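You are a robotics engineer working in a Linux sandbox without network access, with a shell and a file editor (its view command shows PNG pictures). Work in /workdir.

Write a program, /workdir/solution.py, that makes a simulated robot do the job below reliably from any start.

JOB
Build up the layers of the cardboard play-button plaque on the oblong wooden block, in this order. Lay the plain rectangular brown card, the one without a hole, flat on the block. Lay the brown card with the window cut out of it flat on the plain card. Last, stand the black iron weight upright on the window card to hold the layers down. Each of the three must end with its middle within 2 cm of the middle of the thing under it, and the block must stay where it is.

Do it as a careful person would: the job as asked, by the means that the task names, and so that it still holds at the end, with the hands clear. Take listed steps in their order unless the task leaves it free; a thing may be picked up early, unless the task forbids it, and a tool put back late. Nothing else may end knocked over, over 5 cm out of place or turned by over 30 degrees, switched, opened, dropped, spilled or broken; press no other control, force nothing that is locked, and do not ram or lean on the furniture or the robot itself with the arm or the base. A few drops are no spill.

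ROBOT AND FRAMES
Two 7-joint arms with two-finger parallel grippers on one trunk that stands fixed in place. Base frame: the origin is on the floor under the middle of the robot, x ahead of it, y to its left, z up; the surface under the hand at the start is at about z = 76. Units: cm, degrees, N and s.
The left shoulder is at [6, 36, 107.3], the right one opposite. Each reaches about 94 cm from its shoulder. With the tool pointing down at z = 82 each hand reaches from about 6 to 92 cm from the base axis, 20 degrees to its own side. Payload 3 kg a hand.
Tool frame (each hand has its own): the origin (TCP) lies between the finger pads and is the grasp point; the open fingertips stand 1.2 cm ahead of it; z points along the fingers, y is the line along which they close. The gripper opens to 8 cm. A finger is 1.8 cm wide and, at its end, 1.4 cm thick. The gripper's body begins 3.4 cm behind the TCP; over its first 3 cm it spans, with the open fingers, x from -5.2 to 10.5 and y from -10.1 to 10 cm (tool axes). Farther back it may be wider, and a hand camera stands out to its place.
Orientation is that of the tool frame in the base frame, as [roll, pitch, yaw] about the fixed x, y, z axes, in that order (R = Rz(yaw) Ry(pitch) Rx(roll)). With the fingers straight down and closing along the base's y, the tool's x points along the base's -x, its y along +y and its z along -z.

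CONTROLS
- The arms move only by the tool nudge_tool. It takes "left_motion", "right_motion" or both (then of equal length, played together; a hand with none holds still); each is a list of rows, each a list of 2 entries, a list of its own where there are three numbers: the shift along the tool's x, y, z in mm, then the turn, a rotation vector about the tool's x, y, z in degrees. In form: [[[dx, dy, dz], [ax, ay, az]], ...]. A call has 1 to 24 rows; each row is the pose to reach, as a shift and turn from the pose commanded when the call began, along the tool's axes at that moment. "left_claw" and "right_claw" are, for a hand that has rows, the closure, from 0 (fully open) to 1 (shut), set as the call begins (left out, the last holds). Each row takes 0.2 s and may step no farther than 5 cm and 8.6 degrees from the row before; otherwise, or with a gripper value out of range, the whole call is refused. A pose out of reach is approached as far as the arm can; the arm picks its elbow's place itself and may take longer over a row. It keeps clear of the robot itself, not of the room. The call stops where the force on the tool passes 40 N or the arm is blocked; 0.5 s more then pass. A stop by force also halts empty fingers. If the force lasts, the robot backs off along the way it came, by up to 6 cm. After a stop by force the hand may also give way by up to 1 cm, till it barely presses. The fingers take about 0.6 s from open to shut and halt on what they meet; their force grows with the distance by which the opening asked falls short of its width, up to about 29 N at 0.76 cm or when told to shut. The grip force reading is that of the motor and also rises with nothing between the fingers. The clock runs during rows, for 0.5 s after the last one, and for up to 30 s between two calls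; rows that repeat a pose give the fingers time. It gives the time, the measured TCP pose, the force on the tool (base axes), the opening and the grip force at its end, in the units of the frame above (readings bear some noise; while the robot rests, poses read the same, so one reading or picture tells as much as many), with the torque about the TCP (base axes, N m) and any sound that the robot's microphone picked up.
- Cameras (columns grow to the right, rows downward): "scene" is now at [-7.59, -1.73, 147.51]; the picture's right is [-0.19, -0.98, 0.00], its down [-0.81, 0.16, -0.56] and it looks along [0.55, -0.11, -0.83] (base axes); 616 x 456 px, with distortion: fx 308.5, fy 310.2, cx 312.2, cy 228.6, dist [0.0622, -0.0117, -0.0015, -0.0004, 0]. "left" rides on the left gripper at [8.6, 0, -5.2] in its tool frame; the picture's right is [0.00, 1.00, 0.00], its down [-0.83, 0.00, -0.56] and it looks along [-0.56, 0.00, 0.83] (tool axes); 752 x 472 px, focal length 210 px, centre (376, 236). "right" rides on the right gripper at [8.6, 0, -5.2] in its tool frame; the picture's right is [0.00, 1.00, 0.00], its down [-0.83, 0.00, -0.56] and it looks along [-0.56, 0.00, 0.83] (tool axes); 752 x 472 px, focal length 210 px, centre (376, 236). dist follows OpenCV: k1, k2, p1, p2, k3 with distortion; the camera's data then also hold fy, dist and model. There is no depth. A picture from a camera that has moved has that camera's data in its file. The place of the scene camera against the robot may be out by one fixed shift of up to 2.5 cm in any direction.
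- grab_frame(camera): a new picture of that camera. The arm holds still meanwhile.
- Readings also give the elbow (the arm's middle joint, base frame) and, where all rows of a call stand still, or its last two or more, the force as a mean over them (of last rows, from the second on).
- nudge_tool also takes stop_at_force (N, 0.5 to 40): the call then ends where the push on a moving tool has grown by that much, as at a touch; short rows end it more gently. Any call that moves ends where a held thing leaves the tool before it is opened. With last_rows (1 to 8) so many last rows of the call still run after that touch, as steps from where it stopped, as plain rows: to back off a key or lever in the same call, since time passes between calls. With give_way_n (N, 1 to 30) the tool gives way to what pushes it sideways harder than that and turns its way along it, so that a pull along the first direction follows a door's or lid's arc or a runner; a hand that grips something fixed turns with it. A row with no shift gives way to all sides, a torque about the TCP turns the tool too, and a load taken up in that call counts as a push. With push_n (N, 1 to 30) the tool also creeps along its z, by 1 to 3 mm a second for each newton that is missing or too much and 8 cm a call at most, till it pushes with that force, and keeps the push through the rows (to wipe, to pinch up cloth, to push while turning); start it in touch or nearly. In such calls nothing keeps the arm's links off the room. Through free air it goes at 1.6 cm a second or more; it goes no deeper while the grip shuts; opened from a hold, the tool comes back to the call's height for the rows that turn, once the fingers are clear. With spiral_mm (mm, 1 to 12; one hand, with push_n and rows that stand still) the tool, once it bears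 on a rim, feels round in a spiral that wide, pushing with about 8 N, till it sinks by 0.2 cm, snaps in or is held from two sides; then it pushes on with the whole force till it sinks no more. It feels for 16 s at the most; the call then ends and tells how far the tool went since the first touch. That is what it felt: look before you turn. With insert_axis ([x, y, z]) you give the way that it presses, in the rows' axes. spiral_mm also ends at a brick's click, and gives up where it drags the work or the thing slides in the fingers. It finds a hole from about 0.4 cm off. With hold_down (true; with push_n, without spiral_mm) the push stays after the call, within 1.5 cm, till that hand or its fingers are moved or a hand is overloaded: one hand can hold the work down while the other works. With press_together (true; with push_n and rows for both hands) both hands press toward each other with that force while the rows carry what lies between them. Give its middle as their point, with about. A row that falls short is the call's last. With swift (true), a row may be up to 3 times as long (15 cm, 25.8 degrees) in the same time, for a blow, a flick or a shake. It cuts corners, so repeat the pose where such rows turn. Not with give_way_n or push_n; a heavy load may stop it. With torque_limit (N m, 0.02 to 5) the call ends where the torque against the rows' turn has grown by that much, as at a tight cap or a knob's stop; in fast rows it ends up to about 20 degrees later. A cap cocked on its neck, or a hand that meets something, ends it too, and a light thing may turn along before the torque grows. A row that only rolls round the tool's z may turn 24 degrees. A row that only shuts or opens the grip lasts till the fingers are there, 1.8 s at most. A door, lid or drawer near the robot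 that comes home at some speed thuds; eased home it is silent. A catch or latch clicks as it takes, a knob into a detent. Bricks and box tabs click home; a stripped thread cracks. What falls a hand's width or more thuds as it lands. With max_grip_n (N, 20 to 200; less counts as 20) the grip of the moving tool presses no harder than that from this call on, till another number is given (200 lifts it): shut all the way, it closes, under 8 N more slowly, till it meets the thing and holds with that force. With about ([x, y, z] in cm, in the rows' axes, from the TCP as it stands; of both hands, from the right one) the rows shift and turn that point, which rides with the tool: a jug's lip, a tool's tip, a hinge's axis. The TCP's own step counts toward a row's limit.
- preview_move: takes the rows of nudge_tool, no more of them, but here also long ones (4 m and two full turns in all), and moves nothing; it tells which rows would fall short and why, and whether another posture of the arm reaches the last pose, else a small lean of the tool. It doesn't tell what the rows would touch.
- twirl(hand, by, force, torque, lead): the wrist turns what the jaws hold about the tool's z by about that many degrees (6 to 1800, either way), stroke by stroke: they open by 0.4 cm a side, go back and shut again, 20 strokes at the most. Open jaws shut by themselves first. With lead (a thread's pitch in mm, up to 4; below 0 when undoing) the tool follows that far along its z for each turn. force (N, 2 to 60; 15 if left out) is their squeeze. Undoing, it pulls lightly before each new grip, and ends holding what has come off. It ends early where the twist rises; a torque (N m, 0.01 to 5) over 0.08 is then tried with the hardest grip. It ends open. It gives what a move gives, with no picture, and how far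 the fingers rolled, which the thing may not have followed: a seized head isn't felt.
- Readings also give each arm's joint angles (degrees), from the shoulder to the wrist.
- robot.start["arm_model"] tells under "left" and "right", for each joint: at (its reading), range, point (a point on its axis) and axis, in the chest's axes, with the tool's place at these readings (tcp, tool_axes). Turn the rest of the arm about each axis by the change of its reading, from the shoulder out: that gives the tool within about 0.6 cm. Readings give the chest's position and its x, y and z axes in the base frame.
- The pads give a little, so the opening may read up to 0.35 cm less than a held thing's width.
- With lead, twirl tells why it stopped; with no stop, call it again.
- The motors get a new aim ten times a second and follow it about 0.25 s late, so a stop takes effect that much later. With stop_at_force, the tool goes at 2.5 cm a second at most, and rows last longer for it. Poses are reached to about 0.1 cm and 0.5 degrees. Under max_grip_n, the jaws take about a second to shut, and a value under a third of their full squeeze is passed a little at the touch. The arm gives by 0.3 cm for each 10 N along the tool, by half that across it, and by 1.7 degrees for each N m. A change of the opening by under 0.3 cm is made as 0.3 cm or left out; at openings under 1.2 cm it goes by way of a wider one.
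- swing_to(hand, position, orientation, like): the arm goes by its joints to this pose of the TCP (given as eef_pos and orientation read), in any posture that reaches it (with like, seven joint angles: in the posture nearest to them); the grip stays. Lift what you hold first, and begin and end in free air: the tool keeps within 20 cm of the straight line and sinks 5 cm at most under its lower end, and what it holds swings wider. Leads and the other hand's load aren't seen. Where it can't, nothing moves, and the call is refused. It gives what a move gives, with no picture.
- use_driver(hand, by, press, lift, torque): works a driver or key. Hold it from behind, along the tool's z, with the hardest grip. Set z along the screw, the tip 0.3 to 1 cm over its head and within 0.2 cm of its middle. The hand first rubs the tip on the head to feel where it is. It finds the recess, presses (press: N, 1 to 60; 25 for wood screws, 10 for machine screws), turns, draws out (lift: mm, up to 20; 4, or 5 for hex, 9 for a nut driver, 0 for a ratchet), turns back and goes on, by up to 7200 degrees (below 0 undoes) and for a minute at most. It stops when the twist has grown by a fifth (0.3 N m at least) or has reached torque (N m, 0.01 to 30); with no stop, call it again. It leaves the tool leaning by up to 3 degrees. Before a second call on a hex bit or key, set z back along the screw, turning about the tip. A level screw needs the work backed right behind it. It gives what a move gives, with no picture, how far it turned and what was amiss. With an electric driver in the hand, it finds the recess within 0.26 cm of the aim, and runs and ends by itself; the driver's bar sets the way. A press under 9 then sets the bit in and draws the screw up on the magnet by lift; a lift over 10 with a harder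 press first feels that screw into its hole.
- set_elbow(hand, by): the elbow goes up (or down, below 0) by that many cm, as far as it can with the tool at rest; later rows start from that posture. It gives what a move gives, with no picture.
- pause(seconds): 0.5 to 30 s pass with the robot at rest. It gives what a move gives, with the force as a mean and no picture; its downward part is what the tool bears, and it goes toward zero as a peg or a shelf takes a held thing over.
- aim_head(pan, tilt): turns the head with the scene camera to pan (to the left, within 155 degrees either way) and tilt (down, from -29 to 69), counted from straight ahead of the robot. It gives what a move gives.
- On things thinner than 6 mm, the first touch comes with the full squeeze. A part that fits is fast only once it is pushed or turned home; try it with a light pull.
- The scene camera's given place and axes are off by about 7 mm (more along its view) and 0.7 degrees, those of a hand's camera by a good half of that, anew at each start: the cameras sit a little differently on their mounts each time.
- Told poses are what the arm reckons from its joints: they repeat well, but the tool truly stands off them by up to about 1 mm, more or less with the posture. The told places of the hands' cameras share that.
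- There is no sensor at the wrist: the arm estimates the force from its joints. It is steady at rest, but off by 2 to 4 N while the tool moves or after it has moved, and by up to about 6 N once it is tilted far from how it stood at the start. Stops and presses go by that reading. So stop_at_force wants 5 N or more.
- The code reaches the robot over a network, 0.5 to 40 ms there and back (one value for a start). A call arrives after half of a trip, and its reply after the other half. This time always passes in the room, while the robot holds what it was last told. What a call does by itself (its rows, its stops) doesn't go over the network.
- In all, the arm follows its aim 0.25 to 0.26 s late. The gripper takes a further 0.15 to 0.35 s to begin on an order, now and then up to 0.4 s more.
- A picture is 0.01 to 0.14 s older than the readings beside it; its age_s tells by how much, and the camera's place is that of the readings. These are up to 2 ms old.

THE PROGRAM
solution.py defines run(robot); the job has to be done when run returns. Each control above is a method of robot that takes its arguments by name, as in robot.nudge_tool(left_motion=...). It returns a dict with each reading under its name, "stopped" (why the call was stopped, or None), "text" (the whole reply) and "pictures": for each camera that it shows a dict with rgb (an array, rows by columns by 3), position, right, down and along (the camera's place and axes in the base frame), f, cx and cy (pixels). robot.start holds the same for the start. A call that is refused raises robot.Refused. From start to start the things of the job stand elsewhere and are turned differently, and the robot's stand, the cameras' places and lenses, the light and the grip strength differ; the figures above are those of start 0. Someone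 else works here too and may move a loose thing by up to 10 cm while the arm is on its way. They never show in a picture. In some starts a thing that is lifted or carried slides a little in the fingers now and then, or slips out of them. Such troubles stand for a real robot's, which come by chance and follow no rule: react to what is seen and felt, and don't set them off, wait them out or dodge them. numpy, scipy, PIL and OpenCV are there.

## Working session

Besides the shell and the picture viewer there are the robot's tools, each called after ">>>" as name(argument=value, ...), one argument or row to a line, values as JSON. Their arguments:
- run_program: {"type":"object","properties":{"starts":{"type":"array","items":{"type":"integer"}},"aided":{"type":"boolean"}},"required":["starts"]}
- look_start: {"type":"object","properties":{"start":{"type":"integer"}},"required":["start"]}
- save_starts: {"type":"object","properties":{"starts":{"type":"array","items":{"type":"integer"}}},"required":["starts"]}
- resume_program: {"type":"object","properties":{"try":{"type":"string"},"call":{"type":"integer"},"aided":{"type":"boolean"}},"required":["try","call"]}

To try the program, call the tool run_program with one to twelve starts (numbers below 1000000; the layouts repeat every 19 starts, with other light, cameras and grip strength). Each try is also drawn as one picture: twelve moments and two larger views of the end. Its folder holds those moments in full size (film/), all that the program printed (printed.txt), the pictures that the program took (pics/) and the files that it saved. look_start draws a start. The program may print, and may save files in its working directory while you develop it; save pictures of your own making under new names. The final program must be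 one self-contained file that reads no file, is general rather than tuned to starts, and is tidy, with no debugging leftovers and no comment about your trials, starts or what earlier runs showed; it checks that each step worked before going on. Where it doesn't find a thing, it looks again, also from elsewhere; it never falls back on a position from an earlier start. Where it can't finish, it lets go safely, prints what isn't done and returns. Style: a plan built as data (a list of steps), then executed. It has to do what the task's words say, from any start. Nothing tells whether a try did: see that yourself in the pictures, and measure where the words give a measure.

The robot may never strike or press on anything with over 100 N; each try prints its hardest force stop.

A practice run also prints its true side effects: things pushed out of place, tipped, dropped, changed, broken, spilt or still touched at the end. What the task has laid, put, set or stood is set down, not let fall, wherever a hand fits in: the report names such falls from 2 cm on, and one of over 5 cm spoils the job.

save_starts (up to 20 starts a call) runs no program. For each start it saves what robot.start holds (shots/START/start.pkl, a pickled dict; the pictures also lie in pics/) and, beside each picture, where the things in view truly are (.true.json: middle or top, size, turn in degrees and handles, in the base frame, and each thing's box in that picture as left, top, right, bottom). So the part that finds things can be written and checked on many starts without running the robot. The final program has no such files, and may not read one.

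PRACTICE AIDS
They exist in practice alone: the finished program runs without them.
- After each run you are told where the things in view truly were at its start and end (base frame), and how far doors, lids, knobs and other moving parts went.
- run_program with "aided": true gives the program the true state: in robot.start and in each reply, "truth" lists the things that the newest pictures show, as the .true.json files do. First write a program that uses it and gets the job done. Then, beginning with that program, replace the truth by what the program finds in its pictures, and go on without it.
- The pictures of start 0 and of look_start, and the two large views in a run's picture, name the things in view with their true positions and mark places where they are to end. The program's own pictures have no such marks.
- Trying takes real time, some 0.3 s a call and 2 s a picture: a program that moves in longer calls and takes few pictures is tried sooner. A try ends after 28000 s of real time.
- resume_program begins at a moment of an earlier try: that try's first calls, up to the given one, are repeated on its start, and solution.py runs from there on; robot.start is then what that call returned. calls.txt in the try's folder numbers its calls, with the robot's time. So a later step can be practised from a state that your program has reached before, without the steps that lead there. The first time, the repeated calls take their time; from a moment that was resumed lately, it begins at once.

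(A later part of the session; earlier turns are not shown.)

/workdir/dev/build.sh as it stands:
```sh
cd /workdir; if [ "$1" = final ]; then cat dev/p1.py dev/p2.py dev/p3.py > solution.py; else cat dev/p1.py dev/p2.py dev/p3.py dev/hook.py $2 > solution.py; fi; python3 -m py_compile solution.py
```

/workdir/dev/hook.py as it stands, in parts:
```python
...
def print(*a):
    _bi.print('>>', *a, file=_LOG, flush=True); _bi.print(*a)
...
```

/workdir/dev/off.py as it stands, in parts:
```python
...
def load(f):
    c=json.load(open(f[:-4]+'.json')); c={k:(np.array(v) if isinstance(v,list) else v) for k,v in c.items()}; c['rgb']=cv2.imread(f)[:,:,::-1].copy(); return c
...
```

>>> resume_program(
  try="runs/017_start110",
  call=70,
)

```text
start 110: the program ran to its end; ended at 91 s after 0 calls; force stops 1, the hardest at 40 N; side effects: weight is still touched; picture: runs/020_start110/film.png
truly, at the start (base frame, cm): cardboard blank middle [37.9, -7.5, 76.1], turned -90.0 degrees; wooden plinth top [54.0, -5.0, 78.9], turned 0.0 degrees; window card middle [44.0, 20.0, 76.1], turned -90.0 degrees; top cardboard blank top [37.9, -7.5, 76.3], turned -90.0 degrees; iron weight middle [52.0, -27.2, 79.6], turned 139.0 degrees; press screw middle [65.0, -37.5, 100.0], turned to 0.0 degrees (shut 0.0, open 1800.0); press yoke middle [66.5, -37.5, 87.0], slid to 0.0 (shut 0.0, open 6.0); press platen middle [66.5, -37.5, 84.4], slid to -0.0 (shut 0.0, open 1.4); press-out ring middle [58.8, 11.0, 77.5], turned -90.0 degrees; wooden plinth middle [54.0, -5.0, 77.5], turned 0.0 degrees; glue brush middle [80.1, -13.5, 84.8], turned 60.0 degrees; glue brush pot middle [78.5, -12.5, 80.2], turned -90.0 degrees; glue jar lid middle [77.5, -3.5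, 81.7], turned -80.0 degrees; hot-melt stick middle [90.1, -20.2, 85.1], slid to 0.0 (shut 0.0, open 6.4); glue jar middle [77.5, -3.5, 79.0], turned -80.0 degrees; hot glue gun middle [90.0, -15.0, 80.6], turned 90.0 degrees
truly, at the end (base frame, cm): cardboard blank middle [54.5, -5.1, 79.1], turned -90.0 degrees; wooden plinth top [54.0, -5.0, 78.9], turned 0.0 degrees; window card middle [54.7, -5.1, 79.4], turned -90.0 degrees; top cardboard blank top [54.5, -5.1, 79.3], turned -90.0 degrees; iron weight middle [52.0, -27.3, 79.6], turned 139.0 degrees; press platen middle [66.5, -37.5, 84.4], slid to -0.0 (shut 0.0, open 1.4); press yoke middle [66.5, -37.5, 87.0], slid to 0.0 (shut 0.0, open 6.0); wooden plinth middle [54.0, -5.0, 77.5], turned 0.0 degrees; press screw middle [65.0, -37.5, 100.0], turned to 0.0 degrees (shut 0.0, open 1800.0); glue brush pot middle [78.5, -12.5, 80.2], turned -90.0 degrees; glue brush middle [80.1, -13.5, 84.8], turned 60.0 degrees; glue jar lid middle [77.5, -3.5, 81.7], turned -80.0 degrees; glue jar middle [77.5, -3.5, 79.0], turned -80.0 degrees; hot-melt stick middle [90.1, -20.2, 85.1], slid to 0.0 (shut 0.0, open 6.4); press-out ring middle [58.8, 11.0, 77.5], turned -90.0 degrees; hot glue gun middle [90.0, -15.0, 80.6], turned 90.0 degrees
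truly, parts that move: press screw turns from 0 (shut) to 1800 (open) degrees: 0 at the start, 0 to 0 on the way, 0 at the end; press yoke slides from 0 (shut) to 60 (open) mm: 0 at the start, 0 to 0 on the way, 0 at the end; press platen slides from 0 (shut) to 14 (open) mm: -0 at the start, -0 to -0 on the way, -0 at the end; hot-melt stick slides from 0 (shut) to 64 (open) mm: 0 at the start, 0 to 0 on the way, 0 at the end; board clip turns from 0 (shut) to 28 (open) degrees: -0 at the start, -0 to -0 on the way, -0 at the end; glue gun trigger turns from 0 (shut) to 16 (open) degrees: -0 at the start, -0 to -0 on the way, -0 at the end
None
clock: 91.1
left_eef_pos: [37.97, 45.99, 109.99]
left_orientation: [179.8, -0.3, 180.0]
left_contact_force: [-1.1, -1.0, 0.8]
left_mean force: [-0.93, -1.06, 0.75]
left_ft_torque: [-0.02, 0.03, 0.06]
left_finger_gap: 7.96
left_gripper_force: 0.1
left_joint angles: [7.4, -43.1, -21.1, 150.6, -15.3, 71.4, -3.3]
left_elbow: [-9.39, 41.01, 135.6]
right_eef_pos: [52.1, -27.28, 82.0]
right_orientation: [-179.8, 19.7, -179.7]
right_contact_force: [-1.9, -0.3, 3.1]
right_mean force: [-1.39, 0.35, 2.85]
right_ft_torque: [-0.09, -0.3, -0.03]
right_finger_gap: 3.14
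right_gripper_force: 35.3
right_joint angles: [16.8, 19.0, -16.6, 142.9, -79.2, -4.6, 81.6]
right_elbow: [23.73, -33.1, 134.6]
right joints allow a turn about the tool's z of: [180.0, -300.0]
chest position: [0.0, 0.0, 107.29]
chest axes: [[1.0, 0.0, 0.0], [0.0, 1.0, 0.0], [0.0, 0.0, 1.0]]
head pan, tilt: [-0.1, 52.1]
stops so far: 1, th
```

```bash
cd /workdir && ls runs/017_start110/film; python3 -c "
import pickle
s=pickle.load(open('shots/0/start.pkl','rb'))
print(s['arm_model']['right']['range'])"
```

```text
00_0s.png
01_9s.png
02_21s.png
03_33s.png
04_44s.png
05_57s.png
06_75s.png
07_86s.png
08_101s.png
09_112s.png
10_127s.png
11_137s.png
[[-164.0, 164.0], [-99.0, 99.0], [-164.0, 164.0], [6.0, 174.0], [-164.0, 164.0], [-33.0, 179.0], [-209.0, 119.0]]
```

```bash
cd /workdir && cat > solution.py <<'E'
def run(robot):
    s = robot.start
    print(s.get('stopped'))
    print([l for l in s['text'].split('\n') if any(k in l for k in ('stops', 'eef_pos', 'orient', 'joint angles', 'elbow', 'contact_force'))])
E
cut -c1-60 runs/017_start110/calls.txt | sed -n 58,70p | paste - - -
```

```text
58 74.6 s nudge_tool	59 75.7 s nudge_tool	60 75.7 s grab_frame
61 77.0 s nudge_tool	62 80.1 s nudge_tool	63 80.1 s preview_move
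64 82.5 s nudge_tool	65 82.5 s grab_frame	66 86.1 s nudge_tool
67 86.1 s grab_frame	68 88.0 s nudge_tool	69 88.0 s grab_frame
70 91.1 s nudge_tool		
```

>>> resume_program(
  try="runs/017_start110",
  call=57,
)

```text
start 110: the program ran to its end; ended at 73 s after 0 calls; force stops 1, the hardest at 40 N; side effects: window card is still touched; picture: runs/021_start110/film.png
truly, at the start (base frame, cm): cardboard blank middle [37.9, -7.5, 76.1], turned -90.0 degrees; wooden plinth top [54.0, -5.0, 78.9], turned 0.0 degrees; window card middle [44.0, 20.0, 76.1], turned -90.0 degrees; top cardboard blank top [37.9, -7.5, 76.3], turned -90.0 degrees; iron weight middle [52.0, -27.2, 79.6], turned 139.0 degrees; press screw middle [65.0, -37.5, 100.0], turned to 0.0 degrees (shut 0.0, open 1800.0); press yoke middle [66.5, -37.5, 87.0], slid to 0.0 (shut 0.0, open 6.0); press platen middle [66.5, -37.5, 84.4], slid to -0.0 (shut 0.0, open 1.4); press-out ring middle [58.8, 11.0, 77.5], turned -90.0 degrees; wooden plinth middle [54.0, -5.0, 77.5], turned 0.0 degrees; glue brush middle [80.1, -13.5, 84.8], turned 60.0 degrees; glue brush pot middle [78.5, -12.5, 80.2], turned -90.0 degrees; glue jar lid middle [77.5, -3.5, 81.7], turned -80.0 degrees; hot-melt stick middle [90.1, -20.2, 85.1], slid to 0.0 (shut 0.0, open 6.4); glue jar middle [77.5, -3.5, 79.0], turned -80.0 degrees; hot glue gun middle [90.0, -15.0, 80.6], turned 90.0 degrees
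truly, at the end (base frame, cm): cardboard blank middle [54.5, -5.1, 79.1], turned -90.0 degrees; wooden plinth top [54.0, -5.0, 78.9], turned 0.0 degrees; window card middle [54.7, -5.1, 79.4], turned -90.0 degrees; top cardboard blank top [54.5, -5.1, 79.3], turned -90.0 degrees; iron weight middle [52.0, -27.2, 79.6], turned 139.0 degrees; wooden plinth middle [54.0, -5.0, 77.5], turned 0.0 degrees; press-out ring middle [58.8, 11.0, 77.5], turned -90.0 degrees; glue jar lid middle [77.5, -3.5, 81.7], turned -80.0 degrees; glue jar middle [77.5, -3.5, 79.0], turned -80.0 degrees; glue brush pot middle [78.5, -12.5, 80.2], turned -90.0 degrees; glue brush middle [80.1, -13.5, 84.8], turned 60.0 degrees; press screw middle [65.0, -37.5, 100.0], turned to 0.0 degrees (shut 0.0, open 1800.0); eraser middle [86.5, -1.5, 76.6], turned -20.0 degrees; press platen middle [66.5, -37.5, 84.4], slid to -0.0 (shut 0.0, open 1.4); press yoke middle [66.5, -37.5, 87.0], slid to 0.0 (shut 0.0, open 6.0); hot glue gun middle [90.0, -15.0, 80.6], turned 90.0 degrees
truly, parts that move: press screw turns from 0 (shut) to 1800 (open) degrees: 0 at the start, 0 to 0 on the way, 0 at the end; press yoke slides from 0 (shut) to 60 (open) mm: 0 at the start, 0 to 0 on the way, 0 at the end; press platen slides from 0 (shut) to 14 (open) mm: -0 at the start, -0 to -0 on the way, -0 at the end; hot-melt stick slides from 0 (shut) to 64 (open) mm: 0 at the start, 0 to 0 on the way, 0 at the end; board clip turns from 0 (shut) to 28 (open) degrees: -0 at the start, -0 to -0 on the way, -0 at the end; glue gun trigger turns from 0 (shut) to 16 (open) degrees: -0 at the start, -0 to -0 on the way, -0 at the end
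stopped in row 7 (left hand): the force on the tool changed by as much as was asked; the commanded pose now lies on the row's line, as far along as the tool got
['left_eef_pos: [54.79, -5.13, 80.52]', 'left_orientation: [-179.9, -0.1, -180.0]', 'left_contact_force: [-3.5, -0.7, 1.4]', 'left_joint angles: [37.1, 37.4, 3.1, 106.5, -3.0, 36.2, 42.0]', 'left_elbow: [26.31, 20.1, 127.39]', 'right_eef_pos: [37.96, -45.96, 110.08]', 'right_orientation: [-180.0, 0.2, 179.8]', 'right_contact_force: [1.3, 0.6, 2.4]', 'right_joint angles: [-4.7, -41.2, -10.9, 151.2, -7.6, 69.5, -10.1]', 'right_elbow: [-8.8, -36.4, 136.4]', 'stops so far: 1, the hardest at 40 N']
```

>>> resume_program(
  try="runs/017_start110",
  call=13,
)

```text
start 110: the program ran to its end; ended at 19 s after 0 calls; force stops 0; side effects: none; picture: runs/022_start110/film.png
truly, at the start (base frame, cm): cardboard blank middle [37.9, -7.5, 76.1], turned -90.0 degrees; wooden plinth top [54.0, -5.0, 78.9], turned 0.0 degrees; window card middle [44.0, 20.0, 76.1], turned -90.0 degrees; top cardboard blank top [37.9, -7.5, 76.3], turned -90.0 degrees; iron weight middle [52.0, -27.2, 79.6], turned 139.0 degrees; press screw middle [65.0, -37.5, 100.0], turned to 0.0 degrees (shut 0.0, open 1800.0); press yoke middle [66.5, -37.5, 87.0], slid to 0.0 (shut 0.0, open 6.0); press platen middle [66.5, -37.5, 84.4], slid to -0.0 (shut 0.0, open 1.4); press-out ring middle [58.8, 11.0, 77.5], turned -90.0 degrees; wooden plinth middle [54.0, -5.0, 77.5], turned 0.0 degrees; glue brush middle [80.1, -13.5, 84.8], turned 60.0 degrees; glue brush pot middle [78.5, -12.5, 80.2], turned -90.0 degrees; glue jar lid middle [77.5, -3.5, 81.7], turned -80.0 degrees; hot-melt stick middle [90.1,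 -20.2, 85.1], slid to 0.0 (shut 0.0, open 6.4); glue jar middle [77.5, -3.5, 79.0], turned -80.0 degrees; hot glue gun middle [90.0, -15.0, 80.6], turned 90.0 degrees
truly, at the end (base frame, cm): cardboard blank middle [35.6, -13.3, 76.1], turned -88.0 degrees; wooden plinth top [54.0, -5.0, 78.9], turned 0.0 degrees; window card middle [44.0, 20.0, 76.1], turned -90.0 degrees; top cardboard blank top [35.6, -13.3, 76.3], turned -88.0 degrees; iron weight middle [52.0, -27.2, 79.6], turned 139.0 degrees; wooden plinth middle [54.0, -5.0, 77.5], turned 0.0 degrees; press-out ring middle [58.8, 11.0, 77.5], turned -90.0 degrees; glue jar lid middle [77.5, -3.5, 81.7], turned -80.0 degrees; glue jar middle [77.5, -3.5, 79.0], turned -80.0 degrees; glue brush pot middle [78.5, -12.5, 80.2], turned -90.0 degrees; press platen middle [66.5, -37.5, 84.4], slid to -0.0 (shut 0.0, open 1.4); press yoke middle [66.5, -37.5, 87.0], slid to 0.0 (shut 0.0, open 6.0); glue brush middle [80.1, -13.5, 84.8], turned 60.0 degrees; board clip middle [66.5, 51.4, 77.6], turned to -0.0 degrees (shut 0.0, open 28.0); press screw middle [65.0, -37.5, 100.0], turned to 0.0 degrees (shut 0.0, open 1800.0)
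truly, parts that move: press screw turns from 0 (shut) to 1800 (open) degrees: 0 at the start, 0 to 0 on the way, 0 at the end; press yoke slides from 0 (shut) to 60 (open) mm: 0 at the start, 0 to 0 on the way, 0 at the end; press platen slides from 0 (shut) to 14 (open) mm: -0 at the start, -0 to -0 on the way, -0 at the end; hot-melt stick slides from 0 (shut) to 64 (open) mm: 0 at the start, 0 to 0 on the way, 0 at the end; board clip turns from 0 (shut) to 28 (open) degrees: -0 at the start, -0 to -0 on the way, -0 at the end
None
['left_eef_pos: [37.98, 45.96, 110.04]', 'left_orientation: [-180.0, 0.0, 179.9]', 'left_contact_force: [-1.6, 0.5, -0.1]', 'left_joint angles: [1.7, -42.0, -16.4, 150.9, -11.6, 70.3, -6.7]', 'left_elbow: [-9.19, 38.8, 136.09]', 'right_eef_pos: [38.02, -7.5, 81.28]', 'right_orientation: [180.0, -0.1, 179.9]', 'right_contact_force: [-0.1, -0.1, 2.0]', 'right_joint angles: [21.8, 13.5, 17.2, 150.1, -13.2, 17.5, 51.3]', 'right_elbow: [18.99, -28.09, 136.21]']
```

>>> resume_program(
  try="runs/017_start110",
  call=27,
)

```text
start 110: the program ran to its end; ended at 34 s after 0 calls; force stops 1, the hardest at 40 N; side effects: blank is still touched; picture: runs/023_start110/film.png
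truly, at the start (base frame, cm): cardboard blank middle [37.9, -7.5, 76.1], turned -90.0 degrees; wooden plinth top [54.0, -5.0, 78.9], turned 0.0 degrees; window card middle [44.0, 20.0, 76.1], turned -90.0 degrees; top cardboard blank top [37.9, -7.5, 76.3], turned -90.0 degrees; iron weight middle [52.0, -27.2, 79.6], turned 139.0 degrees; press screw middle [65.0, -37.5, 100.0], turned to 0.0 degrees (shut 0.0, open 1800.0); press yoke middle [66.5, -37.5, 87.0], slid to 0.0 (shut 0.0, open 6.0); press platen middle [66.5, -37.5, 84.4], slid to -0.0 (shut 0.0, open 1.4); press-out ring middle [58.8, 11.0, 77.5], turned -90.0 degrees; wooden plinth middle [54.0, -5.0, 77.5], turned 0.0 degrees; glue brush middle [80.1, -13.5, 84.8], turned 60.0 degrees; glue brush pot middle [78.5, -12.5, 80.2], turned -90.0 degrees; glue jar lid middle [77.5, -3.5, 81.7], turned -80.0 degrees; hot-melt stick middle [90.1, -20.2, 85.1], slid to 0.0 (shut 0.0, open 6.4); glue jar middle [77.5, -3.5, 79.0], turned -80.0 degrees; hot glue gun middle [90.0, -15.0, 80.6], turned 90.0 degrees
truly, at the end (base frame, cm): cardboard blank middle [35.6, -13.3, 77.2], turned -88.0 degrees; wooden plinth top [54.0, -5.0, 78.9], turned 0.0 degrees; window card middle [44.0, 20.0, 76.1], turned -90.0 degrees; top cardboard blank top [35.6, -13.4, 77.3], turned -88.0 degrees; iron weight middle [52.0, -27.2, 79.6], turned 139.0 degrees; wooden plinth middle [54.0, -5.0, 77.5], turned 0.0 degrees; press-out ring middle [58.8, 11.0, 77.5], turned -90.0 degrees; press platen middle [66.5, -37.5, 84.4], slid to -0.0 (shut 0.0, open 1.4); press yoke middle [66.5, -37.5, 87.0], slid to 0.0 (shut 0.0, open 6.0); glue brush pot middle [78.5, -12.5, 80.2], turned -90.0 degrees; glue jar middle [77.5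, -3.5, 79.0], turned -80.0 degrees; glue jar lid middle [77.5, -3.5, 81.7], turned -80.0 degrees; board clip middle [66.5, 51.4, 77.6], turned to -0.0 degrees (shut 0.0, open 28.0); press screw middle [65.0, -37.5, 100.0], turned to 0.0 degrees (shut 0.0, open 1800.0); glue brush middle [80.1, -13.5, 84.8], turned 60.0 degrees
truly, parts that move: press screw turns from 0 (shut) to 1800 (open) degrees: 0 at the start, 0 to 0 on the way, 0 at the end; press yoke slides from 0 (shut) to 60 (open) mm: 0 at the start, 0 to 0 on the way, 0 at the end; press platen slides from 0 (shut) to 14 (open) mm: -0 at the start, -0 to -0 on the way, -0 at the end; hot-melt stick slides from 0 (shut) to 64 (open) mm: 0 at the start, 0 to 0 on the way, 0 at the end; board clip turns from 0 (shut) to 28 (open) degrees: -0 at the start, -0 to -0 on the way, -0 at the end
None
['left_eef_pos: [37.97, 45.97, 110.03]', 'left_orientation: [-180.0, 0.0, 179.9]', 'left_contact_force: [-1.6, -0.4, -0.9]', 'left_joint angles: [1.7, -42.0, -16.4, 150.9, -11.6, 70.3, -6.7]', 'left_elbow: [-9.19, 38.8, 136.09]', 'right_eef_pos: [35.8, -13.35, 78.29]', 'right_orientation: [179.9, -0.1, -177.6]', 'right_contact_force: [-1.7, 2.6, 0.2]', 'right_joint angles: [22.2, 14.3, 10.6, 158.3, -18.1, 8.1, 48.0]', 'right_elbow: [19.89, -28.69, 135.91]', 'stops so far: 1, the hardest at 40 N']
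```

>>> resume_program(
  try="runs/017_start110",
  call=24,
)

```text
start 110: the program ran to its end; ended at 31 s after 0 calls; force stops 1, the hardest at 40 N; side effects: none; picture: runs/024_start110/film.png
truly, at the start (base frame, cm): cardboard blank middle [37.9, -7.5, 76.1], turned -90.0 degrees; wooden plinth top [54.0, -5.0, 78.9], turned 0.0 degrees; window card middle [44.0, 20.0, 76.1], turned -90.0 degrees; top cardboard blank top [37.9, -7.5, 76.3], turned -90.0 degrees; iron weight middle [52.0, -27.2, 79.6], turned 139.0 degrees; press screw middle [65.0, -37.5, 100.0], turned to 0.0 degrees (shut 0.0, open 1800.0); press yoke middle [66.5, -37.5, 87.0], slid to 0.0 (shut 0.0, open 6.0); press platen middle [66.5, -37.5, 84.4], slid to -0.0 (shut 0.0, open 1.4); press-out ring middle [58.8, 11.0, 77.5], turned -90.0 degrees; wooden plinth middle [54.0, -5.0, 77.5], turned 0.0 degrees; glue brush middle [80.1, -13.5, 84.8], turned 60.0 degrees; glue brush pot middle [78.5, -12.5, 80.2], turned -90.0 degrees; glue jar lid middle [77.5, -3.5, 81.7], turned -80.0 degrees; hot-melt stick middle [90.1, -20.2, 85.1], slid to 0.0 (shut 0.0, open 6.4); glue jar middle [77.5, -3.5, 79.0], turned -80.0 degrees; hot glue gun middle [90.0, -15.0, 80.6], turned 90.0 degrees
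truly, at the end (base frame, cm): cardboard blank middle [35.6, -13.3, 76.1], turned -88.0 degrees; wooden plinth top [54.0, -5.0, 78.9], turned 0.0 degrees; window card middle [44.0, 20.0, 76.1], turned -90.0 degrees; top cardboard blank top [35.6, -13.3, 76.3], turned -88.0 degrees; iron weight middle [52.0, -27.2, 79.6], turned 139.0 degrees; wooden plinth middle [54.0, -5.0, 77.5], turned 0.0 degrees; press-out ring middle [58.8, 11.0, 77.5], turned -90.0 degrees; press platen middle [66.5, -37.5, 84.4], slid to -0.0 (shut 0.0, open 1.4); press yoke middle [66.5, -37.5, 87.0], slid to 0.0 (shut 0.0, open 6.0); glue brush pot middle [78.5, -12.5, 80.2], turned -90.0 degrees; glue jar middle [77.5, -3.5, 79.0], turned -80.0 degrees; glue jar lid middle [77.5, -3.5, 81.7], turned -80.0 degrees; board clip middle [66.5, 51.4, 77.6], turned to -0.0 degrees (shut 0.0, open 28.0); press screw middle [65.0, -37.5, 100.0], turned to 0.0 degrees (shut 0.0, open 1800.0); glue brush middle [80.1, -13.5, 84.8], turned 60.0 degrees
truly, parts that move: press screw turns from 0 (shut) to 1800 (open) degrees: 0 at the start, 0 to 0 on the way, 0 at the end; press yoke slides from 0 (shut) to 60 (open) mm: 0 at the start, 0 to 0 on the way, 0 at the end; press platen slides from 0 (shut) to 14 (open) mm: -0 at the start, -0 to -0 on the way, -0 at the end; hot-melt stick slides from 0 (shut) to 64 (open) mm: 0 at the start, 0 to 0 on the way, 0 at the end; board clip turns from 0 (shut) to 28 (open) degrees: -0 at the start, -0 to -0 on the way, -0 at the end
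stopped in row 7 (right hand): the force on the tool passed its limit at 40 N (the readings are from after the stop); the commanded pose is now the measured one
['left_eef_pos: [37.99, 45.96, 110.03]', 'left_orientation: [-180.0, 0.0, 179.9]', 'left_contact_force: [-1.5, -0.3, -1.2]', 'left_joint angles: [1.7, -42.0, -16.4, 150.9, -11.6, 70.3, -6.7]', 'left_elbow: [-9.19, 38.8, 136.09]', 'right_eef_pos: [35.84, -13.3, 77.27]', 'right_orientation: [180.0, -0.1, -177.7]', 'right_contact_force: [0.9, -0.9, 1.1]', 'right_joint angles: [24.4, 16.6, 8.1, 157.6, -19.9, 6.5, 49.5]', 'right_elbow: [20.89, -27.99, 135.31]', 'stops so far: 1, the hardest at 40 N']
```

```bash
cd /workdir && sh dev/build.sh final && md5sum solution.py dev/final_a.py
```

```text
a8399b367639ca3fc9abc0de57e29f4a  solution.py
a8399b367639ca3fc9abc0de57e29f4a  dev/final_a.py
```

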